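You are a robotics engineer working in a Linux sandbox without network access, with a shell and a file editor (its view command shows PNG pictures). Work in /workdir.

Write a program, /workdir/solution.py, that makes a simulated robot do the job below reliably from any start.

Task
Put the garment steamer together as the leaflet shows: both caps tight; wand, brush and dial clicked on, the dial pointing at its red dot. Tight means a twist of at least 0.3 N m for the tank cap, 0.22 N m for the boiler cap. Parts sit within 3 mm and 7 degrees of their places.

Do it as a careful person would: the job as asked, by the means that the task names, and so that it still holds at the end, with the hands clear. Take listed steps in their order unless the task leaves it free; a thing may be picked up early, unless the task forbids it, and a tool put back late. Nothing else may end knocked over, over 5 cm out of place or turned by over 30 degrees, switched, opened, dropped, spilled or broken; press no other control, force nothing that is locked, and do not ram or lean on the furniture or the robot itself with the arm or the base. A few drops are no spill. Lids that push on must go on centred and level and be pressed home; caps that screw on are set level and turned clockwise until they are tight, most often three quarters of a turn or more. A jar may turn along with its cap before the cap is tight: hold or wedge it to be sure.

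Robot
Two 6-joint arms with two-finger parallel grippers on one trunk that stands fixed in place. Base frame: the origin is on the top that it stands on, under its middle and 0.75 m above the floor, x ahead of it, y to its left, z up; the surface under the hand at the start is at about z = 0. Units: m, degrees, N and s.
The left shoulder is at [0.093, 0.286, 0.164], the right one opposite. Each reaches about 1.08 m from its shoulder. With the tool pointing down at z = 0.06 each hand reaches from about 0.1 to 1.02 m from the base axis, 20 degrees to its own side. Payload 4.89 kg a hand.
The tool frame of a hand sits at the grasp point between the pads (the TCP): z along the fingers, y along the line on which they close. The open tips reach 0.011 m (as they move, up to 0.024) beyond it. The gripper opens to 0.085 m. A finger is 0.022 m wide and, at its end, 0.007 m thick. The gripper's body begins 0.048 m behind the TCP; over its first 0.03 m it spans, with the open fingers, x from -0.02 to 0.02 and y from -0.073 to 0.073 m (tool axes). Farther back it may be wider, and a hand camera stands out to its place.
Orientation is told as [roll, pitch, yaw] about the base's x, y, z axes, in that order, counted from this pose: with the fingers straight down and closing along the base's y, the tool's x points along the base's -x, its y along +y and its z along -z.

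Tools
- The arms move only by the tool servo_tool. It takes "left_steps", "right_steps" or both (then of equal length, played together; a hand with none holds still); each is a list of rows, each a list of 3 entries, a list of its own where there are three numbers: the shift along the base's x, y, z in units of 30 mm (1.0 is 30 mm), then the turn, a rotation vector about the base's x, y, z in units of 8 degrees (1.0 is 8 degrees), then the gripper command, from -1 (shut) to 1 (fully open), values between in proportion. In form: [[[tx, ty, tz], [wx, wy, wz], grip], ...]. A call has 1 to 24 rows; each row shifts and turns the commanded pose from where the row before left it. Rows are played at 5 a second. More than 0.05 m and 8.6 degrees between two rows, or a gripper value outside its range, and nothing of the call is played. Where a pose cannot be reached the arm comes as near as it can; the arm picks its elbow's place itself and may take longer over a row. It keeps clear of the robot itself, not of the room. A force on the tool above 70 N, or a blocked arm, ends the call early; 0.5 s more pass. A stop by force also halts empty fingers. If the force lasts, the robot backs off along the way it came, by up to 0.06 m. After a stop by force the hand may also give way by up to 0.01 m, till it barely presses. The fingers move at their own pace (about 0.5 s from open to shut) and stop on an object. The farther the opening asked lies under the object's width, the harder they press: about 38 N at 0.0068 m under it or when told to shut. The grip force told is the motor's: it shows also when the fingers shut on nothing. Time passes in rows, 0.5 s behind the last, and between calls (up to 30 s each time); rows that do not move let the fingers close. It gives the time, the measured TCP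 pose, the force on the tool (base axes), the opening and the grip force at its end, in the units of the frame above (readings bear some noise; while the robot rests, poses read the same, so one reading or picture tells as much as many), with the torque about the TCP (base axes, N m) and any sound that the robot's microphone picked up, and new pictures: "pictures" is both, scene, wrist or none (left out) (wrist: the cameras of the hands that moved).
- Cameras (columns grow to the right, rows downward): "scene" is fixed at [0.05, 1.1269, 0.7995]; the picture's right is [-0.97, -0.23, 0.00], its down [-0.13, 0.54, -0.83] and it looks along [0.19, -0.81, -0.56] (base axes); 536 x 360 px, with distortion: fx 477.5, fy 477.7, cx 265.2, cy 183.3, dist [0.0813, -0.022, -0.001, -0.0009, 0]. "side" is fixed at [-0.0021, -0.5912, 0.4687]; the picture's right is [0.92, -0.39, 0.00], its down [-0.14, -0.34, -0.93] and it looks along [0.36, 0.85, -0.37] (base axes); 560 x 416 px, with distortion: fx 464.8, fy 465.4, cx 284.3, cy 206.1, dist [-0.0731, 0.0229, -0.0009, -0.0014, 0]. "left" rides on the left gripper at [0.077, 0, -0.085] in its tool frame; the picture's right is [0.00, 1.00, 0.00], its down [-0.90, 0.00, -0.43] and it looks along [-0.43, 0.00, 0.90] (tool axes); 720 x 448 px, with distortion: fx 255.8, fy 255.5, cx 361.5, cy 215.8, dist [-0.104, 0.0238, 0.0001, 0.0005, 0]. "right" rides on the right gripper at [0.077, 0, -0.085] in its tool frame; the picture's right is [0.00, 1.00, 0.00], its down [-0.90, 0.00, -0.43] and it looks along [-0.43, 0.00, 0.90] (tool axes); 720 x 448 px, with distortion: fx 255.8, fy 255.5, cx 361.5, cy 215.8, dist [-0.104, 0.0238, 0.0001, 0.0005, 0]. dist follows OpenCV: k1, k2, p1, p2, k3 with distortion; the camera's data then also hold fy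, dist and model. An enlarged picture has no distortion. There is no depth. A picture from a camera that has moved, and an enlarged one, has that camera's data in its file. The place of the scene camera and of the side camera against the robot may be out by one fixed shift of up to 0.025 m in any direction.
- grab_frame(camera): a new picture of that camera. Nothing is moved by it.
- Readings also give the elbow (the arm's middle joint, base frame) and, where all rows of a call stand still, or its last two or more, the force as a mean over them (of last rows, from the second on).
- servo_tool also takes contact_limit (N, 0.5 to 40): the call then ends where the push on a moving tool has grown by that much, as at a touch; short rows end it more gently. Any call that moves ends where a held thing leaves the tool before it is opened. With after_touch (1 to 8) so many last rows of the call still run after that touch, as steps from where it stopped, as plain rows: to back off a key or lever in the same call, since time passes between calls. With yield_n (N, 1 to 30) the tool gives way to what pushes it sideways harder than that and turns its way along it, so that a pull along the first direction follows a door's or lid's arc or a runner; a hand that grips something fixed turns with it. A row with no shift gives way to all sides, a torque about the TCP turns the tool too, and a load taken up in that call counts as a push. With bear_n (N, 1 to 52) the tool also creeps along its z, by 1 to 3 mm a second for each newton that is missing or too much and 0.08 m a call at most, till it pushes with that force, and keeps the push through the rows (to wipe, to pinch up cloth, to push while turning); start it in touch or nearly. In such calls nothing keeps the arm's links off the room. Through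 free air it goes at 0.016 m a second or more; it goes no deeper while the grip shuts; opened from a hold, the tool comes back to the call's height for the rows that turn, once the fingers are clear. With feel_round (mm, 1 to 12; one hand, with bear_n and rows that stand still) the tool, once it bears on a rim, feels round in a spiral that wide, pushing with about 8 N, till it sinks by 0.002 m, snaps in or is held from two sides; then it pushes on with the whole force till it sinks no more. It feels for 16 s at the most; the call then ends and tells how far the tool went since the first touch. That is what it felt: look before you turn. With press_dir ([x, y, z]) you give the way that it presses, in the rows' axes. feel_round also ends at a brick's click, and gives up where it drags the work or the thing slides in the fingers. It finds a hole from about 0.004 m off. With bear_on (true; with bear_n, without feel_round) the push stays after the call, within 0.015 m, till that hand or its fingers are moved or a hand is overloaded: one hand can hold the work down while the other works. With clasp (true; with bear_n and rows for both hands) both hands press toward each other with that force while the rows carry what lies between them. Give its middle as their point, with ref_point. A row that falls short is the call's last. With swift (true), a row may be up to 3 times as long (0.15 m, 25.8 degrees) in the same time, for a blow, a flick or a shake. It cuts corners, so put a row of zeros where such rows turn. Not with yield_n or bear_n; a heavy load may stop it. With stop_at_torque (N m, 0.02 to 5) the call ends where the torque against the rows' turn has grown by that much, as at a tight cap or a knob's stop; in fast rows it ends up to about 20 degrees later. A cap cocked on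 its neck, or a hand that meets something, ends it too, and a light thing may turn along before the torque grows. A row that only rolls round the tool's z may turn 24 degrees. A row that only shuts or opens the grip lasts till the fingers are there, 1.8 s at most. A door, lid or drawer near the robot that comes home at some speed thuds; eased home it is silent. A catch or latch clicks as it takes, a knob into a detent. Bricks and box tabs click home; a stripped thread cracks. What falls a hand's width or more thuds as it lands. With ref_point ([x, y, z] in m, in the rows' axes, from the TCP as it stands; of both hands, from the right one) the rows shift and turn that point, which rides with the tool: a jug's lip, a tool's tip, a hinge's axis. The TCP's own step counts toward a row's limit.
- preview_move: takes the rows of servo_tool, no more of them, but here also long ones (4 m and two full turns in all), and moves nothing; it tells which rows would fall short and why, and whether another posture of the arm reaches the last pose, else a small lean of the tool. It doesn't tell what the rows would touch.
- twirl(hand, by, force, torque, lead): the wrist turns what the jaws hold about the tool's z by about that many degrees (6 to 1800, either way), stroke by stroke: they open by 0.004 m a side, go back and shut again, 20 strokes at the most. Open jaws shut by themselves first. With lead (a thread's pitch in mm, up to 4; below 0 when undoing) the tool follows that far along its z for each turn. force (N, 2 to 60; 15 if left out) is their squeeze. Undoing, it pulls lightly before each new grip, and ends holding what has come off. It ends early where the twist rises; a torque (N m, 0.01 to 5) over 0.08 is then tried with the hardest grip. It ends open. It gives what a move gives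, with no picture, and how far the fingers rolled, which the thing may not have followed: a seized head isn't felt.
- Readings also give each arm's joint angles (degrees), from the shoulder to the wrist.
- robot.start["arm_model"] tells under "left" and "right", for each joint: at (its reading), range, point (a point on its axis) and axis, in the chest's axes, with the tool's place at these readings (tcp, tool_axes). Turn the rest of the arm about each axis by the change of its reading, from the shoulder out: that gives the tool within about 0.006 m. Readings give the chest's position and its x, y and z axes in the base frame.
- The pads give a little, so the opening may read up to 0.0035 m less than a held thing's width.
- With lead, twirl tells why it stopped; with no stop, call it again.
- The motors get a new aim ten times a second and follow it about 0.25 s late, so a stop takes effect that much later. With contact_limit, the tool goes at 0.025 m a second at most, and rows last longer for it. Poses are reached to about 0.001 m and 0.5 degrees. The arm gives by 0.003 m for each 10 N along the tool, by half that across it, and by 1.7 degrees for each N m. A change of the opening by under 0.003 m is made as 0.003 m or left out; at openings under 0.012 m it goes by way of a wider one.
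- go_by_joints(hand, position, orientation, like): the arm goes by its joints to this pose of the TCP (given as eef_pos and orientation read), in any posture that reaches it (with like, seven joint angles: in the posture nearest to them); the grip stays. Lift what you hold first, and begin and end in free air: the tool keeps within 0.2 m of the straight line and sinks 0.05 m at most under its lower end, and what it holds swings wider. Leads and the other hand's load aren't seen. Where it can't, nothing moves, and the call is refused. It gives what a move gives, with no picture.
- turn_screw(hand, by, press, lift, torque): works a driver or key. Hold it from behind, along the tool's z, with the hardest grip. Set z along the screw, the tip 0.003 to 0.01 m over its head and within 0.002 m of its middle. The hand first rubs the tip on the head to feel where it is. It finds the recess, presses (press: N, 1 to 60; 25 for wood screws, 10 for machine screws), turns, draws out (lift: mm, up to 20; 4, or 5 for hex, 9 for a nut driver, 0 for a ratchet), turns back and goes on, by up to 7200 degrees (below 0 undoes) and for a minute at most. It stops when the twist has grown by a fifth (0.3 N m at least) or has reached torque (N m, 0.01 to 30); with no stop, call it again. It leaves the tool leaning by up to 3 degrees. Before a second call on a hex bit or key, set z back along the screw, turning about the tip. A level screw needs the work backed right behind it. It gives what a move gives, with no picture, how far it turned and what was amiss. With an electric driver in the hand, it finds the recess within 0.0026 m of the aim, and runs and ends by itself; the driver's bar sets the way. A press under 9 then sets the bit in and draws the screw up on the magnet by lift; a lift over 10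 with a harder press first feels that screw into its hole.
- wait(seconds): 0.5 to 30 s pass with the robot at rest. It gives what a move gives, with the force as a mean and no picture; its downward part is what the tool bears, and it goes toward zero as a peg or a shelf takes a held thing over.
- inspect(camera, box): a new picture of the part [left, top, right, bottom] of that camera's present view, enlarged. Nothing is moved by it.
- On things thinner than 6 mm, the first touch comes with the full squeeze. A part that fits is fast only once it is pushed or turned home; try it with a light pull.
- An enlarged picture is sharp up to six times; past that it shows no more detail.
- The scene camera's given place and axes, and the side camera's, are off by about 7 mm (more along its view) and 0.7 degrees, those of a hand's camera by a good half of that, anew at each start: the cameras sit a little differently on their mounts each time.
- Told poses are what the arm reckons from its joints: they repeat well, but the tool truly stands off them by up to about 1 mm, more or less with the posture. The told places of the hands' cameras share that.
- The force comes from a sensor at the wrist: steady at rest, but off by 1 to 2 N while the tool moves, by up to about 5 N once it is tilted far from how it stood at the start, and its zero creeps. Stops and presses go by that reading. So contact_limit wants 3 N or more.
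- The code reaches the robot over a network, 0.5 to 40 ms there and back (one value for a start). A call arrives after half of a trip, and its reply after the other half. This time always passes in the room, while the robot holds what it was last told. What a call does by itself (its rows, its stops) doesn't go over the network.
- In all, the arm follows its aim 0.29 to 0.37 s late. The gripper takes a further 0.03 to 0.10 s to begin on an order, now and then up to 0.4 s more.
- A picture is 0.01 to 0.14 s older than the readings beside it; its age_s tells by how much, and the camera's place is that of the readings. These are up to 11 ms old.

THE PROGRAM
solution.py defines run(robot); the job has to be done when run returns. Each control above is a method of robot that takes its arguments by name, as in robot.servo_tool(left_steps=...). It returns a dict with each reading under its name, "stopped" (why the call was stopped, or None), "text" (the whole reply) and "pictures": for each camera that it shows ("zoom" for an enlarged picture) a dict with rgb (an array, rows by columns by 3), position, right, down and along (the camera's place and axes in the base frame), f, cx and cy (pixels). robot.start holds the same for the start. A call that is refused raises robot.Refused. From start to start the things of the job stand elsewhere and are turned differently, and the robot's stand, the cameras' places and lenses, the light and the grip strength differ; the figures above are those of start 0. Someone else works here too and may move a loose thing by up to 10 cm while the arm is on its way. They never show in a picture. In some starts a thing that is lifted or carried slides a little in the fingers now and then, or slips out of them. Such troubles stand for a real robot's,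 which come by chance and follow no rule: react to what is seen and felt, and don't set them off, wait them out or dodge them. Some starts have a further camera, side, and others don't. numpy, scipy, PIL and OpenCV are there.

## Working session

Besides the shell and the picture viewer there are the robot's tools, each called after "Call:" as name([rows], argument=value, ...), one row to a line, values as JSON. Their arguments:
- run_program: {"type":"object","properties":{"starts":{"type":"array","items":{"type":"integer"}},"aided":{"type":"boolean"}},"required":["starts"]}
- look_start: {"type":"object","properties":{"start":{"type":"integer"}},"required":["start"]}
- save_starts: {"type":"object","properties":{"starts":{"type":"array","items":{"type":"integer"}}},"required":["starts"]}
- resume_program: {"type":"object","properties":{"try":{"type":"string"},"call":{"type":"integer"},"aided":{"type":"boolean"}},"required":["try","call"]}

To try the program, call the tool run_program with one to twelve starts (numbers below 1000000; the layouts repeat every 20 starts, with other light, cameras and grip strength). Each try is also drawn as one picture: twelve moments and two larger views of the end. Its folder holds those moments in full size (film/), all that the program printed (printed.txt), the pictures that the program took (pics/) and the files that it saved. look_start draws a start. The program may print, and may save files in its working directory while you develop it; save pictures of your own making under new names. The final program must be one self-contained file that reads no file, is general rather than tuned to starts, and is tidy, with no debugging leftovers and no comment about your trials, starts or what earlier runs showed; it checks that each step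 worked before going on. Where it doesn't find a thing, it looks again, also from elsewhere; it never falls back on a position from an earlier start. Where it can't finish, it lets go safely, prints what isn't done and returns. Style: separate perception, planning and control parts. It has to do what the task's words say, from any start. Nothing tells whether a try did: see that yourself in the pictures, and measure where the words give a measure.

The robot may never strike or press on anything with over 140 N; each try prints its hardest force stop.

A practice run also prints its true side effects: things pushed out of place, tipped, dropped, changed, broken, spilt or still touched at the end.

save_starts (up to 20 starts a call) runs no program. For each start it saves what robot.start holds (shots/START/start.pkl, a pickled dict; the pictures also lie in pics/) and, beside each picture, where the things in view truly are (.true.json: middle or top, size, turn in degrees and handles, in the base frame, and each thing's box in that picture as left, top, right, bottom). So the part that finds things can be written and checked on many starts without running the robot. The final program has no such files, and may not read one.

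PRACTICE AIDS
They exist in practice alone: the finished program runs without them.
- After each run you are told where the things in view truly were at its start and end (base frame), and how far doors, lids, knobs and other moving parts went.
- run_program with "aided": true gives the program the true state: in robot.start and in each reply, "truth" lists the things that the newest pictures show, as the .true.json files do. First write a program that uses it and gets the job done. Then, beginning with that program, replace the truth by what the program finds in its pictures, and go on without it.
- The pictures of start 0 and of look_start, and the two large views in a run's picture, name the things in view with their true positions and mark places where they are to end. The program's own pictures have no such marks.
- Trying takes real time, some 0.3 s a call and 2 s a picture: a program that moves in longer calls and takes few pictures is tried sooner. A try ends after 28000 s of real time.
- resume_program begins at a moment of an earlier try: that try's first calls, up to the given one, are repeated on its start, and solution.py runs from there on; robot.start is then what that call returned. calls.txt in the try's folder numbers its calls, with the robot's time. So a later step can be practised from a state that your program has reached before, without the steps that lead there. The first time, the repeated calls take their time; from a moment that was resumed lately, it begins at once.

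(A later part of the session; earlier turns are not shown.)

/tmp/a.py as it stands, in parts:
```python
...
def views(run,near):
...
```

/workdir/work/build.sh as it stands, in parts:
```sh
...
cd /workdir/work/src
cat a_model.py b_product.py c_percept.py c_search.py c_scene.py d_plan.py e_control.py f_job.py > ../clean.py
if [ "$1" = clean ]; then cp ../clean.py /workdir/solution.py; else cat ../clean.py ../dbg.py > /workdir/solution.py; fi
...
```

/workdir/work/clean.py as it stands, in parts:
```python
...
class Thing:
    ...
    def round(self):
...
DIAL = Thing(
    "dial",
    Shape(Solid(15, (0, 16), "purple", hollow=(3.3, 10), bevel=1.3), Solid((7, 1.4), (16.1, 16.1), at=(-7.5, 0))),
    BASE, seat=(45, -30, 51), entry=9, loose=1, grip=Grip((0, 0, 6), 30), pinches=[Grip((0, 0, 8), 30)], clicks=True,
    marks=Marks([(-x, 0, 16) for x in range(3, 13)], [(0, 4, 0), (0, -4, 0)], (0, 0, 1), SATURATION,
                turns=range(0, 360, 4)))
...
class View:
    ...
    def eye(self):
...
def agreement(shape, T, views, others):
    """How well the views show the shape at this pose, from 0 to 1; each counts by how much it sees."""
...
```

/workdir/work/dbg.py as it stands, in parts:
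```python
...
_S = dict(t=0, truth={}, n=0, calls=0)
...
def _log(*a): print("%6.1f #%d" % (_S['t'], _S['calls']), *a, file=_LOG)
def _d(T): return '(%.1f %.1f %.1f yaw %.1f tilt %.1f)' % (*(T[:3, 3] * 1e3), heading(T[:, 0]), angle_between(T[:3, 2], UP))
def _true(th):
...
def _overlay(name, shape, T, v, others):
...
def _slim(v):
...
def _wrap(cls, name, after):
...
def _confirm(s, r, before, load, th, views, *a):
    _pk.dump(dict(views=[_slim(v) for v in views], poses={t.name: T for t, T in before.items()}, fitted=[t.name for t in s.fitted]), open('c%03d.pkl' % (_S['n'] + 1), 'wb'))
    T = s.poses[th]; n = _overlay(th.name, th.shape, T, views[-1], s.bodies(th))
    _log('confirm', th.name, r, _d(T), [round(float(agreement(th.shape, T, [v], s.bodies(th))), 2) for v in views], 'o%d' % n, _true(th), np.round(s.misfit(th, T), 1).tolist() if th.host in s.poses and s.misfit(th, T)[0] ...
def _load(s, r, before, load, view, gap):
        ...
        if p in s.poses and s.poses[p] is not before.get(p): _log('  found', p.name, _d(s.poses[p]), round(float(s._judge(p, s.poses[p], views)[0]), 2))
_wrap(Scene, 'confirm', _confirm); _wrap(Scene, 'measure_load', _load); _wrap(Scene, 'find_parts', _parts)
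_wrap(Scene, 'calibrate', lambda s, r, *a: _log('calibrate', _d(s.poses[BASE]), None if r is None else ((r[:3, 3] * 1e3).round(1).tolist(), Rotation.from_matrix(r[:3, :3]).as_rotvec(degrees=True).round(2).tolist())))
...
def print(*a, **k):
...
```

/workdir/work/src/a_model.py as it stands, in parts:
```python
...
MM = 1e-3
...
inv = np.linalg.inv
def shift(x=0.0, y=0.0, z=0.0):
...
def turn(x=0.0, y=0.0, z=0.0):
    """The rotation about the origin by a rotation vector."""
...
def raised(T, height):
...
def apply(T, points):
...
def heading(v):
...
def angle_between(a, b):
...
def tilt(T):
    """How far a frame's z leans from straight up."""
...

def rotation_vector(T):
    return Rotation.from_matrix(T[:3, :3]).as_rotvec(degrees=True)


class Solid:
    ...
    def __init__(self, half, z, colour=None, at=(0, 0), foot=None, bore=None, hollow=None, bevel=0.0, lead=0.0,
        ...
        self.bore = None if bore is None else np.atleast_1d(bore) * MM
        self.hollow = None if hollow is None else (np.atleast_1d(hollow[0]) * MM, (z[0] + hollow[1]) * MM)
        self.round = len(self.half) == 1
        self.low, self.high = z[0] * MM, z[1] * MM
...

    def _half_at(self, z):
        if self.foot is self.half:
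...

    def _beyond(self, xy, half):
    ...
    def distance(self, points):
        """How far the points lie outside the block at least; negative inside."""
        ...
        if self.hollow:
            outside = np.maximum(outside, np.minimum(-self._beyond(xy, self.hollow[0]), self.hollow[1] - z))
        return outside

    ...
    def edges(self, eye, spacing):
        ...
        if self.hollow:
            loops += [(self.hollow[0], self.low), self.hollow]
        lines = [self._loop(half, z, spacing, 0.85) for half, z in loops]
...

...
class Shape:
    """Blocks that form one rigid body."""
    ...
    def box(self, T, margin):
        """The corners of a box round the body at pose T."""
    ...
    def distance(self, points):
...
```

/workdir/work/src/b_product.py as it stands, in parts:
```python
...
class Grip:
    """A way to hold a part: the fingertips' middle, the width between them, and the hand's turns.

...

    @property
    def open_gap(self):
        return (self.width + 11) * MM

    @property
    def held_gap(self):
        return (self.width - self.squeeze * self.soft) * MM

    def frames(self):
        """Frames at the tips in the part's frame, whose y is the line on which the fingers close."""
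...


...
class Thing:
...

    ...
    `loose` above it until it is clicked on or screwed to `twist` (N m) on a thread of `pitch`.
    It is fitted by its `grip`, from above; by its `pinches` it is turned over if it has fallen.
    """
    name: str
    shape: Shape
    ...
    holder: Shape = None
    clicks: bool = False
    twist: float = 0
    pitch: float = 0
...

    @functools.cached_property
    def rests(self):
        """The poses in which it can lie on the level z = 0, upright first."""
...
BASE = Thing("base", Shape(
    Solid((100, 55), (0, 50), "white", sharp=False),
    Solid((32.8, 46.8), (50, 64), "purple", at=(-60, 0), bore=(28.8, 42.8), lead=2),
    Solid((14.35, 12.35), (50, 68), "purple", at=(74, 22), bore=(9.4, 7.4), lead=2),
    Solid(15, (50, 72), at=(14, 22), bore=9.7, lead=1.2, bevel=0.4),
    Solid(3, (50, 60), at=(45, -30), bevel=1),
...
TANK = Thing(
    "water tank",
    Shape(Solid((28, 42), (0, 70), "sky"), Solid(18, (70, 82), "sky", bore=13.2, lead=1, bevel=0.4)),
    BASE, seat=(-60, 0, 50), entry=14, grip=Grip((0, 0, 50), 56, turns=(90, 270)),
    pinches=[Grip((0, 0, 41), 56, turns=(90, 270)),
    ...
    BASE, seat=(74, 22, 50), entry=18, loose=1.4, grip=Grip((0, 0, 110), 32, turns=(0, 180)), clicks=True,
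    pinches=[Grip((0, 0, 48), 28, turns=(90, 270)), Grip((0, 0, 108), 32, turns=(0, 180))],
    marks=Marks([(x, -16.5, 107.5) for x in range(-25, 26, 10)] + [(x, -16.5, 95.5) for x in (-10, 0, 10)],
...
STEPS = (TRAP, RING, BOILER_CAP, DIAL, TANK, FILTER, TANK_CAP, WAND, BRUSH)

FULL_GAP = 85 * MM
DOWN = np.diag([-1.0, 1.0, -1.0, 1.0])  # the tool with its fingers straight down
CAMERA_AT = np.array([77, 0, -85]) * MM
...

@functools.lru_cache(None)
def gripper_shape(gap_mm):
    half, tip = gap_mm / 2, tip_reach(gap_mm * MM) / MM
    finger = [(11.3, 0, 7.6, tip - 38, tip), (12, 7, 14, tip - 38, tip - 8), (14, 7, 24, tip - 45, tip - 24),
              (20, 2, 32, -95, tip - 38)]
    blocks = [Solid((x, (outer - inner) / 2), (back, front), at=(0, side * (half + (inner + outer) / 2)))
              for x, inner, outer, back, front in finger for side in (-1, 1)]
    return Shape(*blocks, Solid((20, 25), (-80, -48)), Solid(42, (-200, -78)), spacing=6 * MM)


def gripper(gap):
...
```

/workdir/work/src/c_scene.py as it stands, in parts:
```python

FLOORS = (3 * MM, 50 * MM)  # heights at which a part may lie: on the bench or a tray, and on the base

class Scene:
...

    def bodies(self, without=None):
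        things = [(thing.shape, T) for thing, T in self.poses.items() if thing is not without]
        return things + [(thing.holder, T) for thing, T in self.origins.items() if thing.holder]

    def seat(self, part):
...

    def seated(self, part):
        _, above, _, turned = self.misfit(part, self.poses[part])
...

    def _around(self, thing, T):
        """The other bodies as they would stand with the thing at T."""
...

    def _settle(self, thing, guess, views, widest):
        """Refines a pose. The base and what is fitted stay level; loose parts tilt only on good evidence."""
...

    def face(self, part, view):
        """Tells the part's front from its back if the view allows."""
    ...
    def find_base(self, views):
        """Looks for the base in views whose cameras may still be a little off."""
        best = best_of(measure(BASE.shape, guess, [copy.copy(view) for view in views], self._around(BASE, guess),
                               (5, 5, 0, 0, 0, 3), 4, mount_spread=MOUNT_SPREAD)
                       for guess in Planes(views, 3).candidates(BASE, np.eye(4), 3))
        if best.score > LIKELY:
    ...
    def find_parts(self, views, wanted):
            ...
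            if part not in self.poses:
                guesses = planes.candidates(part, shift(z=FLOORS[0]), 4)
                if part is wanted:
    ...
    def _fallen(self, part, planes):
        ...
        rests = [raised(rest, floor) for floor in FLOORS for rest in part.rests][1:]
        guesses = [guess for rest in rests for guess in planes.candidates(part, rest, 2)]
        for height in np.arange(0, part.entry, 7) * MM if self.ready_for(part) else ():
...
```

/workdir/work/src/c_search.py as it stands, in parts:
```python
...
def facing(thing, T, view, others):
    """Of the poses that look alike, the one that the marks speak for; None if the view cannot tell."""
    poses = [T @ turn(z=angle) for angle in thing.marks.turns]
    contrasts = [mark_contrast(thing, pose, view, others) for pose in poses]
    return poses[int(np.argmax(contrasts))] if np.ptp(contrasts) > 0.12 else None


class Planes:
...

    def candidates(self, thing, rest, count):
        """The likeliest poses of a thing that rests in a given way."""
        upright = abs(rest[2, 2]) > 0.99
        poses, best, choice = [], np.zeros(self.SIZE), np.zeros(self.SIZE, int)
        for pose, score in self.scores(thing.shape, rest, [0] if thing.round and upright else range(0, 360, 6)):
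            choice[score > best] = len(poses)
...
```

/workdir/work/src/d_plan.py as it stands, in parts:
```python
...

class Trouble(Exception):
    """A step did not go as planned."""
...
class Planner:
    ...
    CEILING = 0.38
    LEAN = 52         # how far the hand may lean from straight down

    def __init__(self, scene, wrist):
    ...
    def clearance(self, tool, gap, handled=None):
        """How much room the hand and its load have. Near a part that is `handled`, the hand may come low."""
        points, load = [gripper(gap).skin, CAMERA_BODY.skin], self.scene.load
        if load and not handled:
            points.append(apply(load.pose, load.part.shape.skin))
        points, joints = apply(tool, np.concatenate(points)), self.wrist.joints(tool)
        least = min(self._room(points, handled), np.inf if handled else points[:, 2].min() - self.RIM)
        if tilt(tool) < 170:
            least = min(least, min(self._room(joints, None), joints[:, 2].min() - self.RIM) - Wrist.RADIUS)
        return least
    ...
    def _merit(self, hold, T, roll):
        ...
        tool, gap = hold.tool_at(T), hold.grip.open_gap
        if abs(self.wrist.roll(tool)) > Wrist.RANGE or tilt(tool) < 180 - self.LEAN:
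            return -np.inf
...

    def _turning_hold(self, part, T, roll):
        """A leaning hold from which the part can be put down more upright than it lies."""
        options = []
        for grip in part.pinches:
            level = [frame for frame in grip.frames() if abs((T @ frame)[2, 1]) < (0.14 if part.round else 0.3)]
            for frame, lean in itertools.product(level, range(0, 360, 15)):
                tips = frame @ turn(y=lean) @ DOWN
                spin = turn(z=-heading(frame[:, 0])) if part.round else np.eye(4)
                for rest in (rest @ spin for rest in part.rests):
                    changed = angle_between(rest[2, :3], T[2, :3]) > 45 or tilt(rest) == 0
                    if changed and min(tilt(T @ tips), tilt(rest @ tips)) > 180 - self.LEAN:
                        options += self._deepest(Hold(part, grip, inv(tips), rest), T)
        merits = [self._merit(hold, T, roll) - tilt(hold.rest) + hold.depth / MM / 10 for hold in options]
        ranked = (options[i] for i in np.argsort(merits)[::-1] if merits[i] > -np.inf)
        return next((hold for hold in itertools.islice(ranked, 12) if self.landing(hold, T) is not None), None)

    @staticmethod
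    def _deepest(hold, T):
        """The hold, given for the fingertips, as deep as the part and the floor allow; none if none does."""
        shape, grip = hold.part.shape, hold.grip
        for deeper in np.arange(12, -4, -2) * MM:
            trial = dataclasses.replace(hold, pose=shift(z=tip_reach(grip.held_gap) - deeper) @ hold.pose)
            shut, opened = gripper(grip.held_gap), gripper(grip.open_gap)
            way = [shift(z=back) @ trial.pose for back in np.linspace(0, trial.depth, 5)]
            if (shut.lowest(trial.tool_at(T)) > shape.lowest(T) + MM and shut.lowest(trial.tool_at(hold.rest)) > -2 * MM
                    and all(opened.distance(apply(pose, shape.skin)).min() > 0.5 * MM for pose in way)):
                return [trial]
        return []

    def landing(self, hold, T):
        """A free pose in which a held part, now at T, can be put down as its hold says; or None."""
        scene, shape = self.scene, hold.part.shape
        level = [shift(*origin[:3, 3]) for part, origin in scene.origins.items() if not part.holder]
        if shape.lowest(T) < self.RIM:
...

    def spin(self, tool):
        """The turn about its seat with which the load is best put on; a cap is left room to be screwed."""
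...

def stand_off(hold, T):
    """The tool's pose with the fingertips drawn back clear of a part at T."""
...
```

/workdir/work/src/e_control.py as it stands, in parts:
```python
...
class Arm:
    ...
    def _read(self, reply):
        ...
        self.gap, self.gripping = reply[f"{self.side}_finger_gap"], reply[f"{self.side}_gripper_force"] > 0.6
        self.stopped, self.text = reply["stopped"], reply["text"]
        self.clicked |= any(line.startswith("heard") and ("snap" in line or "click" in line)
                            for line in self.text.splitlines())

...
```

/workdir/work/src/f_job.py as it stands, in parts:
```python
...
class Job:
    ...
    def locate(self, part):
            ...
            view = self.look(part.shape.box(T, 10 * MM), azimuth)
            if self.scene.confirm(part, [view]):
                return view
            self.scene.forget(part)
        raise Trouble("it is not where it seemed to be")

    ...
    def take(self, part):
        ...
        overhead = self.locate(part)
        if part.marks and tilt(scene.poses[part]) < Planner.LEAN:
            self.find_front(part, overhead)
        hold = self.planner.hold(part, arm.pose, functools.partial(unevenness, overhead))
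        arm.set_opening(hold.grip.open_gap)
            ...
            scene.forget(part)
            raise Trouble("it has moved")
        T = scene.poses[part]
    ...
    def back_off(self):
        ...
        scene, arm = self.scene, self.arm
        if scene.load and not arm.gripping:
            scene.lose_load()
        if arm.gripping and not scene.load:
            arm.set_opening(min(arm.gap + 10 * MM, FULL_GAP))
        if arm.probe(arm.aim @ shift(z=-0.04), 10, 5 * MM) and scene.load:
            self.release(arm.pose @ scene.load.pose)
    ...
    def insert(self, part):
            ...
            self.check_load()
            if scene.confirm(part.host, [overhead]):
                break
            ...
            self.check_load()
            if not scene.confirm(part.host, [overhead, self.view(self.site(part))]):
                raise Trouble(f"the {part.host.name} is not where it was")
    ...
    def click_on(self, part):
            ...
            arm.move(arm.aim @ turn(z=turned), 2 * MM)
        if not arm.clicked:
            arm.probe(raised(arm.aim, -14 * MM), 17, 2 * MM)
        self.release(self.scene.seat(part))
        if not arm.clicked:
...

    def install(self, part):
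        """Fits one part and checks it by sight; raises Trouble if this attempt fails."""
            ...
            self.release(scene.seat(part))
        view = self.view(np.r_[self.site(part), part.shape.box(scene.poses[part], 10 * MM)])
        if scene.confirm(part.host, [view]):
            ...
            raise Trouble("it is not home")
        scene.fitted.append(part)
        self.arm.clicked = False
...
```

```bash
cd /workdir/work; cp -r src src_v3; cd src; python3 - <<'EOF'
import re
def sub(f, a, b, n=1):
    s=open(f).read(); assert s.count(a)>=1, (f,a); open(f,'w').write(s.replace(a,b) if n==0 else s.replace(a,b,n))

# ---- geometry
sub('a_model.py','''def rotation_vector(T):''','''def levelled(T, pivot):
    """The pose set upright about a point of its own frame."""
    return shift(*apply(T, pivot)) @ turn(z=heading(T[:, 0])) @ shift(*-pivot)


def rotation_vector(T):''')
sub('a_model.py','''        self.hollow = None if hollow is None else (np.atleast_1d(hollow[0]) * MM, (z[0] + hollow[1]) * MM)
''','''        self.hollow = None if hollow is None else (np.atleast_1d(hollow[0]) * MM, hollow[1] * MM)
''')
sub('a_model.py','''np.minimum(-self._beyond(xy, self.hollow[0]), self.hollow[1] - z))''','''np.minimum(-self._beyond(xy, self.hollow[0]), self.low + self.hollow[1] - z))''')
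sub('a_model.py','''            loops += [(self.hollow[0], self.low), self.hollow]''','''            loops += [(self.hollow[0], self.low), (self.hollow[0], self.low + self.hollow[1])]''')
sub('a_model.py','''    def _half_at(self, z):''','''    def moved(self, offset):
        solid = copy.copy(self)
        solid.at, solid.low, solid.high = self.at + offset[:2], self.low + offset[2], self.high + offset[2]
        return solid

    def _half_at(self, z):''')

# ---- product
sub('b_product.py','''    @functools.cached_property
    def rests(self):''','''    @property
    def on_base(self):
        return self.host.on_base @ self.on_host if self.host else np.eye(4)

    @functools.cached_property
    def rests(self):''')
sub('b_product.py','''    clicks: bool = False
''','''    stands: bool = True
    clicks: bool = False
''')
sub('b_product.py','''    It is fitted by its `grip`, from above; by its `pinches` it is turned over if it has fallen.
''','''    It is fitted by its `grip`, from above; by its `pinches` it is turned over if it has fallen.
    It begins in a `holder` if it has one, and `stands` if it is steady without one.
''')
sub('b_product.py','''    pinches=[Grip((0, 0, 48), 28, turns=(90, 270)), Grip((0, 0, 108), 32, turns=(0, 180))],''','''    pinches=[Grip((0, 0, 40), 28, turns=(90, 270)), Grip((0, 0, 108), 32, turns=(0, 180))], stands=False,''')
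sub('b_product.py','''FULL_GAP = 85 * MM
''','''
@functools.lru_cache(None)
def assembly(count):
    """The shape of the base with the first parts fitted to it."""
    things = BASE, *STEPS[:count]
    return Shape(*(solid.moved(thing.on_base[:3, 3]) for thing in things for solid in thing.shape.solids))


FULL_GAP = 85 * MM
''')

# ---- perception
sub('c_search.py','''    poses = [T @ turn(z=angle) for angle in thing.marks.turns]
    contrasts = [mark_contrast(thing, pose, view, others) for pose in poses]
    return poses[int(np.argmax(contrasts))] if np.ptp(contrasts) > 0.12 else None
''','''    turns = np.array(thing.marks.turns)
    contrasts = np.array([mark_contrast(thing, T @ turn(z=angle), view, others) for angle in turns])
    if np.ptp(contrasts) < 0.12:
        return None
    best = np.radians(turns[contrasts > contrasts.max() - np.ptp(contrasts) / 3])
    return T @ turn(z=heading((np.cos(best).sum(), np.sin(best).sum())))
''')
s=open('c_scene.py').read()
a=s.index('    def _around(self'); b=s.index('    def face(self')
s=s[:a]+'''    def _loose_bodies(self):
        things = [(thing.shape, T) for thing, T in self.poses.items() if thing.host and thing not in self.fitted]
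        return things + [(thing.holder, T) for thing, T in self.origins.items() if thing.holder]

    def _settle(self, part, guess, views, widest):
        """Refines a loose part's pose; one that is nearly upright is taken to lean only on good evidence."""
        fitting = functools.partial(measure, part.shape, views=views, others=self.bodies(part), widest=widest)
        plain = levelled(guess, part.shape.middle) if tilt(guess) < 20 else guess
        leaning = (fitting(guess, spread=(3, 3, 3, lean, lean, 3)) for lean in (5,))
        return plainest(fitting(plain, spread=(3, 3, 3, 0, 0, 3)), leaning)

    def confirm(self, part, views):
        """Measures a loose part near its believed pose; forgets it unless the last view shows it there."""
        self.poses[part] = self._settle(part, self.poses[part], views, 2).pose
        if agreement(part.shape, self.poses[part], views[-1:], self.bodies(part)) < CONVINCING:
            self.forget(part)
        return part in self.poses

    def confirm_host(self, host, views):
        """Measures the steamer as a whole and then its host part; tells whether the last view shows it."""
        whole, others = assembly(len(self.fitted)), self._loose_bodies()
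        fitting = functools.partial(measure, whole, views=views, others=others)
        guess = raised(self.poses[BASE], -self.poses[BASE][2, 3])
        dragged = (fitting(guess @ turn(z=angle), spread=(6, 6, 1, 0, 0, 4), widest=4) for angle in (0, -7, -14))
        T = plainest(fitting(guess, spread=(3, 3, 1, 0, 0, 2)), dragged).pose
        if agreement(whole, T, views[-1:], others) < CONVINCING:
            return False
        self.put(BASE, T)
        self.put(host, measure(host.shape, self.poses[host], views, self.bodies(host), PLAY, 1).pose)
        return True

    def confirm_seated(self, part, views):
        """Whether the views show the part home on its host."""
        self.poses[part] = self.seat(part)
        self.confirm_host(part.host, views)
        self.poses[part] = self.seat(part)
        if self.confirm(part, views) and part.round and part.marks:
            self.face(part, views[-1])
            self.confirm(part, views)
        if part not in self.poses:
            return False
        _, above, _, turned = self.misfit(part, self.poses[part])
        return self.engaged(part, self.poses[part]) and above < 2.2 and turned < 4

'''+s[b:]
a=s.index('    def seated(self'); b=s.index('    def _loose_bodies')
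s=s[:a]+s[b:]
s=s.replace('''        things = [(thing.shape, T) for thing, T in self.poses.items() if thing is not without]
        return things + [(thing.holder, T) for thing, T in self.origins.items() if thing.holder]
''','''        things = [(thing.shape, T) for thing, T in self.poses.items() if thing not in without]
        return things + [(thing.holder, T) for thing, T in self.origins.items() if thing.holder]
''').replace("def bodies(self, without=None):","def bodies(self, *without):")
a=s.index('    def _loose_bodies'); b=s.index('    def _settle')
s=s[:a]+s[b:]
s=s.replace("self._loose_bodies()","self.bodies(BASE, *self.fitted)")
s=s.replace('''        best = best_of(measure(BASE.shape, guess, [copy.copy(view) for view in views], self._around(BASE, guess),
                               (5, 5, 0, 0, 0, 3), 4, mount_spread=MOUNT_SPREAD)
                       for guess in Planes(views, 3).candidates(BASE, np.eye(4), 3))''','''        whole = assembly(len(self.fitted))
        best = best_of(measure(whole, guess, [copy.copy(view) for view in views], [], (5, 5, 0, 0, 0, 3), 4,
                               mount_spread=MOUNT_SPREAD)
                       for guess in Planes(views, 3).candidates(whole, np.eye(4), ALL_YAWS, 3))''')
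s=s.replace('''planes.candidates(part, shift(z=FLOORS[0]), 4)''','''planes.candidates(part.shape, shift(z=FLOORS[0]), part.yaws(np.eye(4)), 4)''')
s=s.replace('''planes.candidates(part, rest, 2)''','''planes.candidates(part.shape, rest, part.yaws(rest), 2)''')
s=s.replace('''FLOORS = (''','''PLAY = (0.7, 0.7, 0.5, 0, 0, 0.7)  # how far a fitted part may stand off its seat, in mm and degrees
FLOORS = (''')
open('c_scene.py','w').write(s)
sub('c_search.py','''    def candidates(self, thing, rest, count):
        """The likeliest poses of a thing that rests in a given way."""
        upright = abs(rest[2, 2]) > 0.99
''','''    def candidates(self, shape, rest, count):
        """The likeliest poses of a shape that rests in a given way."""
        alike_all_round = shape.solids[0].round and abs(rest[2, 2]) > 0.99
''')
sub('c_search.py','''self.scores(thing.shape, rest, [0] if thing.round and upright else range(0, 360, 6))''','''self.scores(shape, rest, [0] if alike_all_round else range(0, 360, 6))''')
sub('c_scene.py',', ALL_YAWS, 3)',', 3)')
sub('c_scene.py',', part.yaws(np.eye(4)), 4)',', 4)')
sub('c_scene.py',', part.yaws(rest), 2)',', 2)')

# ---- planning
s=open('d_plan.py').read()
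a=s.index('    def _turning_hold'); b=s.index('    def spin(self')
s=s[:a]+'''    def _turning_hold(self, part, T, roll):
        """A hold that stands a fallen part up, or else lays it where that can be done next."""
        options = pinch_holds(part, T)
        merits = [self._merit(hold, T, roll) - min(tilt(hold.rest), 30) + hold.depth / MM / 10 for hold in options]
        for hold in [options[i] for i in np.argsort(merits)[::-1] if merits[i] > -np.inf][:16]:
            if tilt(hold.rest) < 1 and not part.stands and self._merit(hold, self.scene.seat(part), roll) > 0:
                return dataclasses.replace(hold, rest=None)
            if self.landing(hold, T) is not None:
                return hold
        return None

    def landing(self, hold, T):
        """A free pose in which a held part, now at T, can be put down as its hold says; or None."""
        scene, part, shape = self.scene, hold.part, hold.part.shape
        spots = [shift(*origin[:3, 3]) for other, origin in scene.origins.items() if not other.holder]
        if shape.lowest(T) < self.RIM:
            spots.append(shift(*apply(T, shape.middle)[:2], shape.lowest(T)))
        if TANK not in scene.fitted:
            spots.append(scene.seat(TANK))
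        rest = shift(*-apply(hold.rest, shape.middle)[:2]) @ hold.rest
        sequels = [later for later in pinch_holds(part, rest) if tilt(later.rest) < 1] if tilt(rest) > 1 else None
        roll = self.wrist.roll(hold.tool_at(T))

        def merit(pose):
            room = self._room(apply(raised(pose, 12 * MM), shape.skin), part)
            rating = self._merit(hold, pose, roll) + room / MM / 4 if room > 6 * MM else -np.inf
            if sequels is not None and rating > -np.inf:
                rating += max((self._merit(later, pose, roll) for later in sequels), default=-np.inf)
            return rating

        return best_by(merit, [spot @ turn(z=yaw) @ rest for spot in spots for yaw in range(0, 360, 30)])

'''+s[b:]
s=s.replace('''def stand_off(hold, T):''','''def pinch_holds(part, T):
    """The holds on a part that lies at T, each with a rest in which the hand could put it down again."""
    holds = []
    for grip in part.pinches:
        level = [frame for frame in grip.frames() if abs((T @ frame)[2, 1]) < (0.14 if part.round else 0.3)]
        for frame, lean in itertools.product(level[::len(level) // 12 + 1], range(0, 360, 9)):
            tips = frame @ turn(y=lean) @ DOWN
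            spin = turn(z=-heading(frame[:, 0])) if part.round else np.eye(4)
            for rest in (rest @ spin for rest in part.rests):
                leans = 180 - tilt(T @ tips), 180 - tilt(rest @ tips)
                turned = angle_between(rest[2, :3], T[2, :3]) > 45
                if max(leans) < (LEAN if turned else 23) and tilt(rest) < 135:
                    holds += deepest(Hold(part, grip, inv(tips), rest), T)
    return holds


def deepest(hold, T):
    """The hold, given for the fingertips, as deep as the part and the floor allow; none if none does."""
    shape, grip = hold.part.shape, hold.grip
    shut, opened = gripper(grip.held_gap), gripper(grip.open_gap)
    for deeper in np.arange(12, -4, -2) * MM:
        trial = dataclasses.replace(hold, pose=shift(z=tip_reach(grip.held_gap) - deeper) @ hold.pose)
        way = (shift(z=back) @ trial.pose for back in np.linspace(0, trial.depth, 5))
        if (shut.lowest(trial.tool_at(T)) > shape.lowest(T) + MM and shut.lowest(trial.tool_at(hold.rest)) > MM
                and all(opened.distance(apply(pose, shape.skin)).min() > 0.5 * MM for pose in way)):
            return [trial]
    return []


def stand_off(hold, T):''')
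s=s.replace('''    LEAN = 52         # how far the hand may lean from straight down
''','').replace("self.LEAN","LEAN")
s=s.replace('''class Trouble(Exception):''','''LEAN = 56  # how far the hand may lean from straight down


class Trouble(Exception):''')
s=s.replace('''        points, load = [gripper(gap).skin, CAMERA_BODY.skin], self.scene.load
        if load and not handled:
            points.append(apply(load.pose, load.part.shape.skin))
        points, joints = apply(tool, np.concatenate(points)), self.wrist.joints(tool)
        least = min(self._room(points, handled), np.inf if handled else points[:, 2].min() - self.RIM)
''','''        points, load = [gripper(gap).skin, CAMERA_BODY.skin], self.scene.load
        if load and not handled:
            points.append(apply(load.pose, load.part.shape.skin))
        points, joints = apply(tool, np.concatenate(points)), self.wrist.joints(tool)
        lowest = CAMERA_BODY.lowest(tool) if handled else points[:, 2].min()
        least = min(self._room(points, handled), lowest - self.RIM)
''')
s=s.replace("How much room the hand and its load have. Near a part that is `handled`, the hand may come low.","How much room the hand and its load have. At a part that is `handled`, the fingers may come low.")
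open('d_plan.py','w').write(s)

# ---- job
s=open('f_job.py').read()
s=s.replace('''            if self.scene.confirm(part, [view]):
                return view
            self.scene.forget(part)
''','''            if self.scene.confirm(part, [view]):
                return view
''')
s=s.replace('''        if part.marks and tilt(scene.poses[part]) < Planner.LEAN:
            self.find_front(part, overhead)
''','''        if part.marks and (tilt(scene.poses[part]) < LEAN or not part.stands):
            self.find_front(part, overhead)
''')
s=s.replace('''            scene.forget(part)
            raise Trouble("it has moved")''','''            raise Trouble("it has moved")''')
s=s.replace("scene.confirm(part.host, [overhead]):","scene.confirm_host(part.host, [overhead]):").replace("scene.confirm(part.host, [overhead, self","scene.confirm_host(part.host, [overhead, self")
s=s.replace('''        if scene.load and not arm.gripping:
            scene.lose_load()
''','''        if scene.load and not arm.gripping:
            scene.lose_load()
        if scene.load and scene.load.rest is None and arm.slipped:
            scene.load.rest = np.eye(4)
''')
s=s.replace('''        if not arm.clicked:
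            above = arm.aim
''','''        if not arm.clicked and tilt(arm.pose) > 165:
            above = arm.aim
''')
a=s.index("        view = self.view(np.r_[self.site(part), part.shape.box"); b=s.index("        scene.fitted.append(part)")
s=s[:a]+'''        if not (self.looks_home(part) and fast):
            raise Trouble("it is not home")
'''+s[b:]
s=s.replace('''    def install(self, part):''','''    def looks_home(self, part):
        """Checks by sight that a part is in its place; a second look from elsewhere settles a doubt."""
        region = np.r_[self.site(part), part.shape.box(self.scene.seat(part), 10 * MM)]
        first = self.view(region)
        if self.scene.confirm_seated(part, [first]):
            return True
        self.scene.poses.setdefault(part, self.scene.seat(part))
        return self.scene.confirm_seated(part, [first, self.look(region, heading(self.arm.pose[:, 0]) + 90, 0.07)])

    def install(self, part):''')
open('f_job.py','w').write(s)
sub('e_control.py','''        self.stopped, self.text = reply["stopped"], reply["text"]
''','''        self.stopped, self.text = reply["stopped"], reply["text"]
        self.slipped = "left the tool" in self.text
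''')
EOF
grep -n "bodies(" *.py | grep -v "def "; cd ..; ./build.sh; ls t*.py; cat t7.py | head -40
```

```text
c_scene.py:54:        fitting = functools.partial(measure, part.shape, views=views, others=self.bodies(part), widest=widest)
c_scene.py:62:        if agreement(part.shape, self.poses[part], views[-1:], self.bodies(part)) < CONVINCING:
c_scene.py:68:        whole, others = assembly(len(self.fitted)), self.bodies(BASE, *self.fitted)
c_scene.py:76:        self.put(host, measure(host.shape, self.poses[host], views, self.bodies(host), PLAY, 1).pose)
c_scene.py:94:        T = facing(part, self.poses[part], view, self.bodies(part))
d_plan.py:76:        bodies = self.scene.bodies()
d_plan.py:81:        for shape, T in self.scene.bodies(without):
1615 work/clean.py
t1.py
t2.py
t3.py
t4.py
t5.py
t6.py
t7.py
import sys,glob,re,json
sys.argv=sys.argv[:1]
exec(open('/workdir/work/t5.py').read().split("if __name__")[0])
def loadviews(run):
    """yield (name, view, gap, line) for every load check of a run"""
    L=open(f'/workdir/runs/{run}/log.txt').read().split('\n')
    calls=[l.split() for l in open(f'/workdir/runs/{run}/calls.txt')]
    insp=[int(c[0]) for c in calls if c[-1]=='inspect']
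    files=sorted(glob.glob(f'/workdir/runs/{run}/pics/*_zoom.png'))
    m=eval(re.search(r'calibrate \(.*?\) (\(.*\))','\n'.join(L))[1]); mount=shift(*np.array(m[0])*MM)@turn(*m[1])
    for l in L:
        s=re.search(r'\] *$|\[(\S+), (\S+), (\S+)\] \[(\S+), (\S+), (\S+)\] F .* gap (\S+)',l)
        if s and s[1]:
            tool=shift(*[float(s[k])*MM for k in(1,2,3)]);tool[:3,:3]=Rotation.from_euler('xyz',[float(s[k]) for k in(4,5,6)],degrees=True).as_matrix();tool=tool@DOWN;gap=float(s[7])*MM
        s=re.search(r'#(\d+) load (.*) (True|False)',l)
        if s:
            f=files[insp.index(int(s[1]))];j=json.load(open(f[:-4]+'.json'));j['rgb']=cv2.imread(f)[:,:,::-1].copy()
            yield s[2],View(j,mount,[(gripper(gap),tool)]),gap,l
def nominal(part,yaw=0): return inv(shift(*np.array(part.grip.tips)*MM+tip_reach(held_gap(part))*UP)@turn(z=yaw)@DOWN)
if __name__=='__main__':
    ims=[]
    for run in ('021_start71','021_start63','021_start60'):
        for name,v,gap,l in loadviews(run):
            if name=='boiler cap':
                p=TH[name];tool=v.hand[0][1];T=tool@nominal(p)
                ims.append(overlay(p.shape,T,v))
                for sp in ((0.3,0.3,0,0,0,0),(2,.4,4,0,0,0),(2,.4,4,0,1,0),(2,.4,4,0,3,0)):
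                  for w in (1,2):
                    f=measure(p.shape,T,[v],[],sp,w,axes=tool);e=inv(tool)@f.pose@inv(nominal(p))
                    print(run,sp,w,round(f.score,2),((inv(tool)@f.pose-nominal(p))[:3,3]*1e3).round(1),Rotation.from_matrix(e[:3,:3]).as_rotvec(degrees=True).round(1))
                break
    mont.mont([np.clip(i.astype(np.float32)**.6*9.2,0,255).astype(np.uint8) for i in ims],3,'/workdir/work/m.png',620)
```

```bash
cd /workdir/work; python3 - <<'EOF'
s=open('dbg.py').read()
s=s.replace("    T = s.poses[th]; n = _overlay(th.name, th.shape, T, views[-1], s.bodies(th))\n","    T = s.poses.get(th, before[th]); n = _overlay(th.name, th.shape, T, views[-1], s.bodies(th))\n")
s=s.replace("_wrap(Scene, 'confirm', _confirm);","""def _host(s, r, before, load, th, views):
    _pk.dump(dict(views=[_slim(v) for v in views], poses={t.name: T for t, T in before.items()}, fitted=[t.name for t in s.fitted]), open('c%03d.pkl' % (_S['n'] + 1), 'wb'))
    W, o = assembly(len(s.fitted)), s.bodies(BASE, *s.fitted); n = _overlay('host', W, s.poses[BASE], views[-1], o)
    _log('host', th.name, r, _d(s.poses[th]), [round(float(agreement(W, s.poses[BASE], [v], o)), 2) for v in views], 'o%d' % n, _true(th))
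_wrap(Scene, 'confirm_host', _host); _wrap(Scene, 'confirm', _confirm);""")
s=s.replace("if th.host in s.poses and","if th.host in s.poses and th in s.poses and")
open('dbg.py','w').write(s)
EOF
cat > t8.py <<'EOF'
import sys,glob,re
runs=sys.argv[1:];sys.argv=sys.argv[:1]
exec(open('/workdir/work/t5.py').read().split("if __name__")[0])
for run in runs:
    for l in open(f'/workdir/runs/{run}/log.txt'):
        m=re.search(r'confirm (.*?) (True|False) (\(.*?\)) (\[.*?\]) o(\d+) (TRUE .*?z )?',l)
        if not m: continue
        th=TH[m[1]];S,V=load(f'/workdir/runs/{run}/c{int(m[5]):03d}.pkl');t=time.time()
        if th is BASE or th in S.fitted:
            r=S.confirm_host(th,V);W=assembly(len(S.fitted))
            print(run,m[5],th.name,r,desc(S.poses[th]),[round(float(agreement(W,S.poses[BASE],[v],S.bodies(BASE,*S.fitted))),2) for v in V],'was',m[3],m[4],m[6],'%.1fs'%(time.time()-t))
        elif th is DIAL:
            S.confirm(th,V);S.face(th,V[-1]);a=heading(S.poses[th][:,0]);S.confirm(th,V)
            print(run,m[5],'DIAL',round(a,1),desc(S.poses[th]),m[6])
EOF
(python3 t8.py 024_start60 > /tmp/a.txt &  python3 t8.py 024_start71 > /tmp/b.txt; wait); cat /tmp/a.txt /tmp/b.txt | cut -c5-220
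```

```text
start60 5 base True (320.6 86.6 0.3 yaw 159.1 tilt 0.0) [0.75] was (320.6 86.6 0.3 yaw 159.1 tilt 0.0) [0.75] TRUE [0.32, 0.087, 0.036] yaw 159.0 tilt 0 z  0.6s
start60 7 base True (320.6 86.5 0.2 yaw 159.1 tilt 0.0) [0.74, 0.72] was (320.6 86.5 0.2 yaw 159.1 tilt 0.0) [0.74, 0.8] TRUE [0.32, 0.087, 0.036] yaw 159.0 tilt 0 z  1.2s
start60 8 base True (320.6 86.6 0.3 yaw 159.0 tilt 0.0) [0.81] was (320.6 86.6 0.2 yaw 159.0 tilt 0.0) [0.82] TRUE [0.32, 0.087, 0.036] yaw 159.0 tilt 0 z  0.3s
start60 13 base True (320.7 87.2 0.3 yaw 159.1 tilt 0.0) [0.75] was (320.7 87.2 0.3 yaw 159.1 tilt 0.0) [0.82] TRUE [0.32, 0.087, 0.036] yaw 159.0 tilt 0 z  0.3s
start60 15 base True (320.8 86.9 0.5 yaw 159.0 tilt 0.0) [0.7, 0.55] was (320.8 86.9 0.5 yaw 159.0 tilt 0.0) [0.78, 0.61] TRUE [0.32, 0.087, 0.036] yaw 159.0 tilt 0 z  1.8s
start60 16 base True (320.5 86.7 0.5 yaw 159.0 tilt 0.0) [0.68] was (320.5 86.7 0.5 yaw 159.0 tilt 0.0) [0.79] TRUE [0.32, 0.087, 0.036] yaw 159.0 tilt 0 z  1.0s
start60 24 base True (320.8 86.5 0.7 yaw 159.1 tilt 0.0) [0.71] was (320.8 86.5 0.7 yaw 159.1 tilt 0.0) [0.84] TRUE [0.32, 0.087, 0.036] yaw 159.0 tilt 0 z  1.0s
start60 26 base True (320.8 86.5 0.5 yaw 159.1 tilt 0.0) [0.7, 0.44] was (320.8 86.5 0.5 yaw 159.1 tilt 0.0) [0.82, 0.78] TRUE [0.32, 0.087, 0.036] yaw 159.0 tilt 0 z  2.0s
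start60 27 base True (321.1 84.1 0.0 yaw 155.0 tilt 0.0) [0.48] was (321.1 84.1 0.0 yaw 155.0 tilt 0.0) [0.82] TRUE [0.321, 0.084, 0.036] yaw 155.0 tilt 0 z  1.4s
start60 29 DIAL -140.2 (211.3 282.0 2.8 yaw -139.8 tilt 0.0) TRUE [0.211, 0.282, 0.012] yaw -140.0 tilt 0 z 
start60 30 DIAL -138.6 (211.3 281.9 3.3 yaw -139.3 tilt 0.0) TRUE [0.211, 0.282, 0.012] yaw -140.0 tilt 0 z 
start60 32 base True (320.9 84.1 0.1 yaw 155.0 tilt 0.0) [0.79] was (320.9 84.1 0.1 yaw 155.0 tilt 0.0) [0.82] TRUE [0.321, 0.084, 0.036] yaw 155.0 tilt 0 z  0.2s
start60 34 base True (321.0 84.3 0.4 yaw 155.0 tilt 0.0) [0.75, 0.67] was (321.0 84.3 0.4 yaw 155.0 tilt 0.0) [0.79, 0.75] TRUE [0.321, 0.084, 0.036] yaw 155.0 tilt 0 z  1.0s
start60 35 base True (320.9 84.1 0.4 yaw 155.0 tilt 0.0) [0.77] was (320.9 84.1 0.3 yaw 155.0 tilt 0.0) [0.75] TRUE [0.321, 0.084, 0.036] yaw 155.0 tilt 0 z  0.2s
start60 36 DIAL 168.7 (292.7 130.7 50.3 yaw 168.7 tilt 0.0) TRUE [0.293, 0.13, 0.059] yaw 168.0 tilt 0 z 
start60 40 base True (321.2 84.4 0.2 yaw 155.0 tilt 0.0) [0.68] was (321.2 84.4 0.1 yaw 155.0 tilt 0.0) [0.81] TRUE [0.321, 0.084, 0.036] yaw 155.0 tilt 0 z  1.2s
start60 42 base False (321.2 84.4 0.1 yaw 155.0 tilt 0.0) [0.67, 0.24] was (321.2 84.3 0.4 yaw 154.9 tilt 0.0) [0.76, 0.78] TRUE [0.321, 0.084, 0.036] yaw 155.0 tilt 0 z  2.0s
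start60 43 base True (321.3 84.2 -0.2 yaw 155.0 tilt 0.0) [0.67] was (321.3 84.2 -0.2 yaw 155.0 tilt 0.0) [0.82] TRUE [0.321, 0.084, 0.036] yaw 155.0 tilt 0 z  1.6s
start60 48 water tank True (375.3 58.5 49.9 yaw 155.0 tilt 0.0) [0.65] was (375.3 58.5 50.0 yaw 155.1 tilt 0.0) [0.79] TRUE [0.375, 0.058, 0.091] yaw 155.0 tilt 0 z  1.8s
start60 50 water tank True (375.3 58.5 50.0 yaw 155.0 tilt 0.0) [0.62, 0.6] was (375.3 58.5 50.1 yaw 155.1 tilt 0.0) [0.78, 0.67] TRUE [0.375, 0.058, 0.091] yaw 155.0 tilt 0 z  2.9s
start60 51 water tank True (375.2 58.1 49.6 yaw 154.9 tilt 0.0) [0.67] was (375.2 58.1 49.7 yaw 155.0 tilt 0.0) [0.74] TRUE [0.375, 0.059, 0.091] yaw 155.0 tilt 0 z  1.5s
start60 56 water tank True (375.2 58.6 49.9 yaw 155.1 tilt 0.0) [0.54] was (375.2 58.6 49.9 yaw 155.2 tilt 0.0) [0.75] TRUE [0.375, 0.059, 0.091] yaw 155.0 tilt 0 z  2.1s
start60 58 water tank True (375.1 58.5 50.2 yaw 155.1 tilt 0.0) [0.52, 0.38] was (375.1 58.5 50.2 yaw 155.1 tilt 0.0) [0.73, 0.54] TRUE [0.375, 0.059, 0.091] yaw 155.0 tilt 0 z  4.0s
start60 59 water tank True (374.4 58.1 50.2 yaw 154.5 tilt 0.0) [0.42] was (374.5 58.2 49.9 yaw 154.8 tilt 0.0) [0.78] TRUE [0.374, 0.058, 0.091] yaw 155.0 tilt 0 z  2.0s
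start60 64 base True (320.8 85.1 -0.1 yaw 153.7 tilt 0.0) [0.76] was (320.8 85.1 0.3 yaw 153.7 tilt 0.0) [0.85] TRUE [0.32, 0.085, 0.036] yaw 154.0 tilt 0 z  0.4s
start60 66 base False (320.8 85.1 0.3 yaw 153.7 tilt 0.0) [0.75, 0.19] was (320.8 85.1 0.0 yaw 153.7 tilt 0.0) [0.85, 0.69] TRUE [0.32, 0.085, 0.036] yaw 154.0 tilt 0 z  2.0s
start60 67 base True (320.6 85.0 0.2 yaw 153.6 tilt 0.0) [0.6] was (320.6 84.9 0.0 yaw 153.5 tilt 0.0) [0.7] TRUE [0.32, 0.085, 0.036] yaw 154.0 tilt 0 z  2.3s
start60 72 wand True (244.0 98.3 49.9 yaw 153.4 tilt 0.0) [0.33] was (244.4 98.0 50.1 yaw 153.4 tilt 0.0) [0.85] TRUE [0.244, 0.098, 0.118] yaw 153.0 tilt 0 z  2.0s
start60 74 wand False (244.4 98.0 50.1 yaw 153.4 tilt 0.0) [0.3, 0.08] was (244.4 98.0 50.1 yaw 153.4 tilt 0.0) [0.85, 0.67] TRUE [0.244, 0.098, 0.118] yaw 153.0 tilt 0 z  4.5s
start60 75 wand True (245.4 97.5 50.2 yaw 154.0 tilt 0.0) [0.44] was (239.5 100.6 49.8 yaw 152.9 tilt 0.0) [0.5] TRUE [0.244, 0.098, 0.118] yaw 153.0 tilt 0 z  2.8s
start60 82 wand True (244.3 98.3 50.1 yaw 153.6 tilt 0.0) [0.35] was (244.3 98.4 50.1 yaw 153.6 tilt 0.0) [0.84] TRUE [0.244, 0.098, 0.118] yaw 154.0 tilt 0 z  1.8s
start60 84 wand False (244.3 98.4 50.1 yaw 153.6 tilt 0.0) [0.35, 0.07] was (244.2 98.1 50.0 yaw 154.4 tilt 0.0) [0.65, 0.66] TRUE [0.244, 0.098, 0.118] yaw 154.0 tilt 0 z  4.5s
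start60 85 wand True (244.1 97.8 49.9 yaw 154.0 tilt 0.0) [0.6] was (244.1 97.8 50.1 yaw 154.2 tilt 0.0) [0.68] TRUE [0.244, 0.098, 0.118] yaw 154.0 tilt 0 z  3.4s
start71 5 base True (204.9 8.6 -0.0 yaw 172.9 tilt 0.0) [0.76] was (204.9 8.6 0.0 yaw 172.9 tilt 0.0) [0.76] TRUE [0.206, 0.009, 0.036] yaw 173.0 tilt 0 z  0.2s
start71 7 base True (204.9 8.5 0.1 yaw 172.9 tilt 0.0) [0.75, 0.59] was (204.9 8.5 0.1 yaw 172.9 tilt 0.0) [0.76, 0.68] TRUE [0.206, 0.009, 0.036] yaw 173.0 tilt 0 z  1.2s
start71 8 base True (204.9 8.4 0.1 yaw 172.8 tilt 0.0) [0.85] was (205.0 8.4 0.1 yaw 172.8 tilt 0.0) [0.85] TRUE [0.206, 0.009, 0.036] yaw 173.0 tilt 0 z  0.2s
start71 13 base True (205.0 8.5 -0.1 yaw 172.9 tilt 0.0) [0.73] was (205.0 8.5 -0.1 yaw 172.9 tilt 0.0) [0.77] TRUE [0.206, 0.009, 0.036] yaw 173.0 tilt 0 z  0.8s
start71 15 base True (204.9 8.5 0.0 yaw 172.9 tilt 0.0) [0.72, 0.54] was (204.9 8.5 0.0 yaw 172.9 tilt 0.0) [0.76, 0.62] TRUE [0.206, 0.009, 0.036] yaw 173.0 tilt 0 z  1.7s
start71 16 base True (205.1 8.6 0.1 yaw 172.8 tilt 0.0) [0.7] was (205.1 8.6 0.1 yaw 172.8 tilt 0.0) [0.78] TRUE [0.206, 0.009, 0.036] yaw 173.0 tilt 0 z  1.0s
start71 21 base True (205.1 8.5 -0.1 yaw 172.8 tilt 0.0) [0.71] was (205.1 8.5 -0.1 yaw 172.8 tilt 0.0) [0.82] TRUE [0.206, 0.009, 0.036] yaw 173.0 tilt 0 z  1.0s
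start71 23 base True (205.0 8.4 0.2 yaw 172.9 tilt 0.0) [0.7, 0.48] was (205.0 8.4 0.2 yaw 172.8 tilt 0.0) [0.81, 0.77] TRUE [0.206, 0.009, 0.036] yaw 173.0 tilt 0 z  2.0s
start71 24 base True (204.6 5.6 0.1 yaw 171.4 tilt 0.0) [0.72] was (204.6 5.6 0.1 yaw 171.4 tilt 0.0) [0.79] TRUE [0.205, 0.006, 0.036] yaw 171.0 tilt 0 z  1.3s
start71 26 DIAL 50.9 (210.3 182.0 3.3 yaw 50.9 tilt 0.0) TRUE [0.211, 0.182, 0.012] yaw -140.0 tilt 0 z 
start71 27 DIAL -140.9 (210.3 181.9 4.0 yaw -140.5 tilt 0.0) TRUE [0.211, 0.182, 0.012] yaw -140.0 tilt 0 z 
start71 29 base True (204.6 5.8 -0.2 yaw 171.4 tilt 0.0) [0.56] was (204.6 5.8 -0.2 yaw 171.4 tilt 0.0) [0.86] TRUE [0.205, 0.006, 0.036] yaw 171.0 tilt 0 z  0.7s
start71 31 base True (204.6 5.8 0.1 yaw 171.4 tilt 0.0) [0.58, 0.55] was (204.6 5.8 0.1 yaw 171.4 tilt 0.0) [0.84, 0.74] TRUE [0.205, 0.006, 0.036] yaw 171.0 tilt 0 z  1.5s
start71 32 base True (204.6 5.2 -0.1 yaw 171.2 tilt 0.0) [0.74] was (204.5 5.5 0.0 yaw 171.3 tilt 0.0) [0.8] TRUE [0.205, 0.006, 0.036] yaw 171.0 tilt 0 z  0.3s
start71 33 DIAL 170.4 (165.0 41.8 49.7 yaw 170.1 tilt 0.0) TRUE [0.165, 0.042, 0.059] yaw 171.0 tilt 0 z 
start71 37 base True (204.5 5.8 -0.3 yaw 171.4 tilt 0.0) [0.74] was (204.5 5.8 -0.2 yaw 171.4 tilt 0.0) [0.77] TRUE [0.205, 0.006, 0.036] yaw 171.0 tilt 0 z  1.1s
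start71 39 base False (204.5 5.8 -0.2 yaw 171.4 tilt 0.0) [0.74, 0.26] was (204.5 5.8 -0.2 yaw 171.4 tilt 0.0) [0.79, 0.83] TRUE [0.205, 0.006, 0.036] yaw 171.0 tilt 0 z  2.0s
start71 40 base True (203.9 4.7 -0.7 yaw 170.7 tilt 0.0) [0.58] was (203.9 4.7 -0.8 yaw 170.8 tilt 0.0) [0.73] TRUE [0.205, 0.006, 0.036] yaw 171.0 tilt 0 z  1.6s
start71 45 water tank True (264.7 -2.7 50.1 yaw 171.5 tilt 0.0) [0.59] was (264.7 -2.7 49.9 yaw 171.3 tilt 0.0) [0.8] TRUE [0.265, -0.002, 0.091] yaw 171.0 tilt 0 z  1.5s
start71 47 water tank True (264.7 -2.7 50.1 yaw 171.4 tilt 0.0) [0.56, 0.55] was (264.7 -2.7 49.9 yaw 171.3 tilt 0.0) [0.79, 0.71] TRUE [0.265, -0.002, 0.091] yaw 171.0 tilt 0 z  2.4s
start71 48 water tank True (264.4 -2.7 50.4 yaw 171.3 tilt 0.0) [0.5] was (264.4 -2.9 49.8 yaw 171.2 tilt 0.0) [0.71] TRUE [0.265, -0.002, 0.091] yaw 171.0 tilt 0 z  1.4s
start71 53 water tank True (264.6 -2.7 50.1 yaw 171.5 tilt 0.0) [0.47] was (264.7 -2.7 49.5 yaw 171.4 tilt 0.0) [0.63] TRUE [0.265, -0.002, 0.091] yaw 171.0 tilt 0 z  1.9s
start71 55 water tank False (264.7 -2.7 49.5 yaw 171.4 tilt 0.0) [0.43, 0.16] was (264.6 -2.8 49.9 yaw 171.4 tilt 0.0) [0.6, 0.67] TRUE [0.265, -0.002, 0.091] yaw 171.0 tilt 0 z  4.1s
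start71 56 water tank True (263.1 -4.7 50.0 yaw 169.0 tilt 0.0) [0.5] was (263.2 -4.6 49.8 yaw 169.2 tilt 0.0) [0.75] TRUE [0.264, -0.004, 0.091] yaw 169.0 tilt 0 z  1.0s
start71 61 base True (204.6 7.5 0.2 yaw 168.2 tilt 0.0) [0.76] was (204.6 7.5 0.4 yaw 168.2 tilt 0.0) [0.86] TRUE [0.205, 0.008, 0.036] yaw 168.0 tilt 0 z  0.3s
start71 63 base False (204.6 7.5 0.4 yaw 168.2 tilt 0.0) [0.76, 0.08] was (204.5 7.5 0.2 yaw 168.1 tilt 0.0) [0.85, 0.39] TRUE [0.205, 0.008, 0.036] yaw 168.0 tilt 0 z  2.1s
start71 64 base True (204.6 7.5 -0.1 yaw 168.3 tilt 0.0) [0.62] was (204.6 7.5 -0.1 yaw 168.3 tilt 0.0) [0.53] TRUE [0.205, 0.008, 0.036] yaw 168.0 tilt 0 z  2.2s
start71 69 wand True (128.7 0.6 48.9 yaw 168.2 tilt 0.0) [0.46] was (127.7 1.0 50.1 yaw 168.4 tilt 0.0) [0.68] TRUE [0.128, 0.001, 0.118] yaw 168.0 tilt 0 z  1.6s
start71 71 wand True (128.2 0.7 49.4 yaw 168.1 tilt 0.0) [0.43, 0.25] was (127.7 1.0 50.1 yaw 168.4 tilt 0.0) [0.68, 0.03] TRUE [0.128, 0.001, 0.118] yaw 168.0 tilt 0 z  2.4s
start71 73 wand True (126.7 0.8 51.1 yaw 167.7 tilt 0.0) [0.66] was (127.6 0.6 50.8 yaw 167.7 tilt 0.0) [0.78] TRUE [0.128, 0.001, 0.118] yaw 168.0 tilt 0 z  1.5s
start71 75 wand True (127.7 0.9 49.3 yaw 168.2 tilt 0.0) [0.62, 0.36] was (127.9 0.5 50.7 yaw 167.6 tilt 0.0) [0.78, 0.44] TRUE [0.128, 0.001, 0.118] yaw 168.0 tilt 0 z  2.3s
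start71 76 wand True (127.3 0.8 49.8 yaw 168.3 tilt 0.0) [0.73] was (127.9 0.5 50.7 yaw 167.6 tilt 0.0) [0.05] TRUE [0.128, 0.001, 0.118] yaw 168.0 tilt 0 z  1.0s
```

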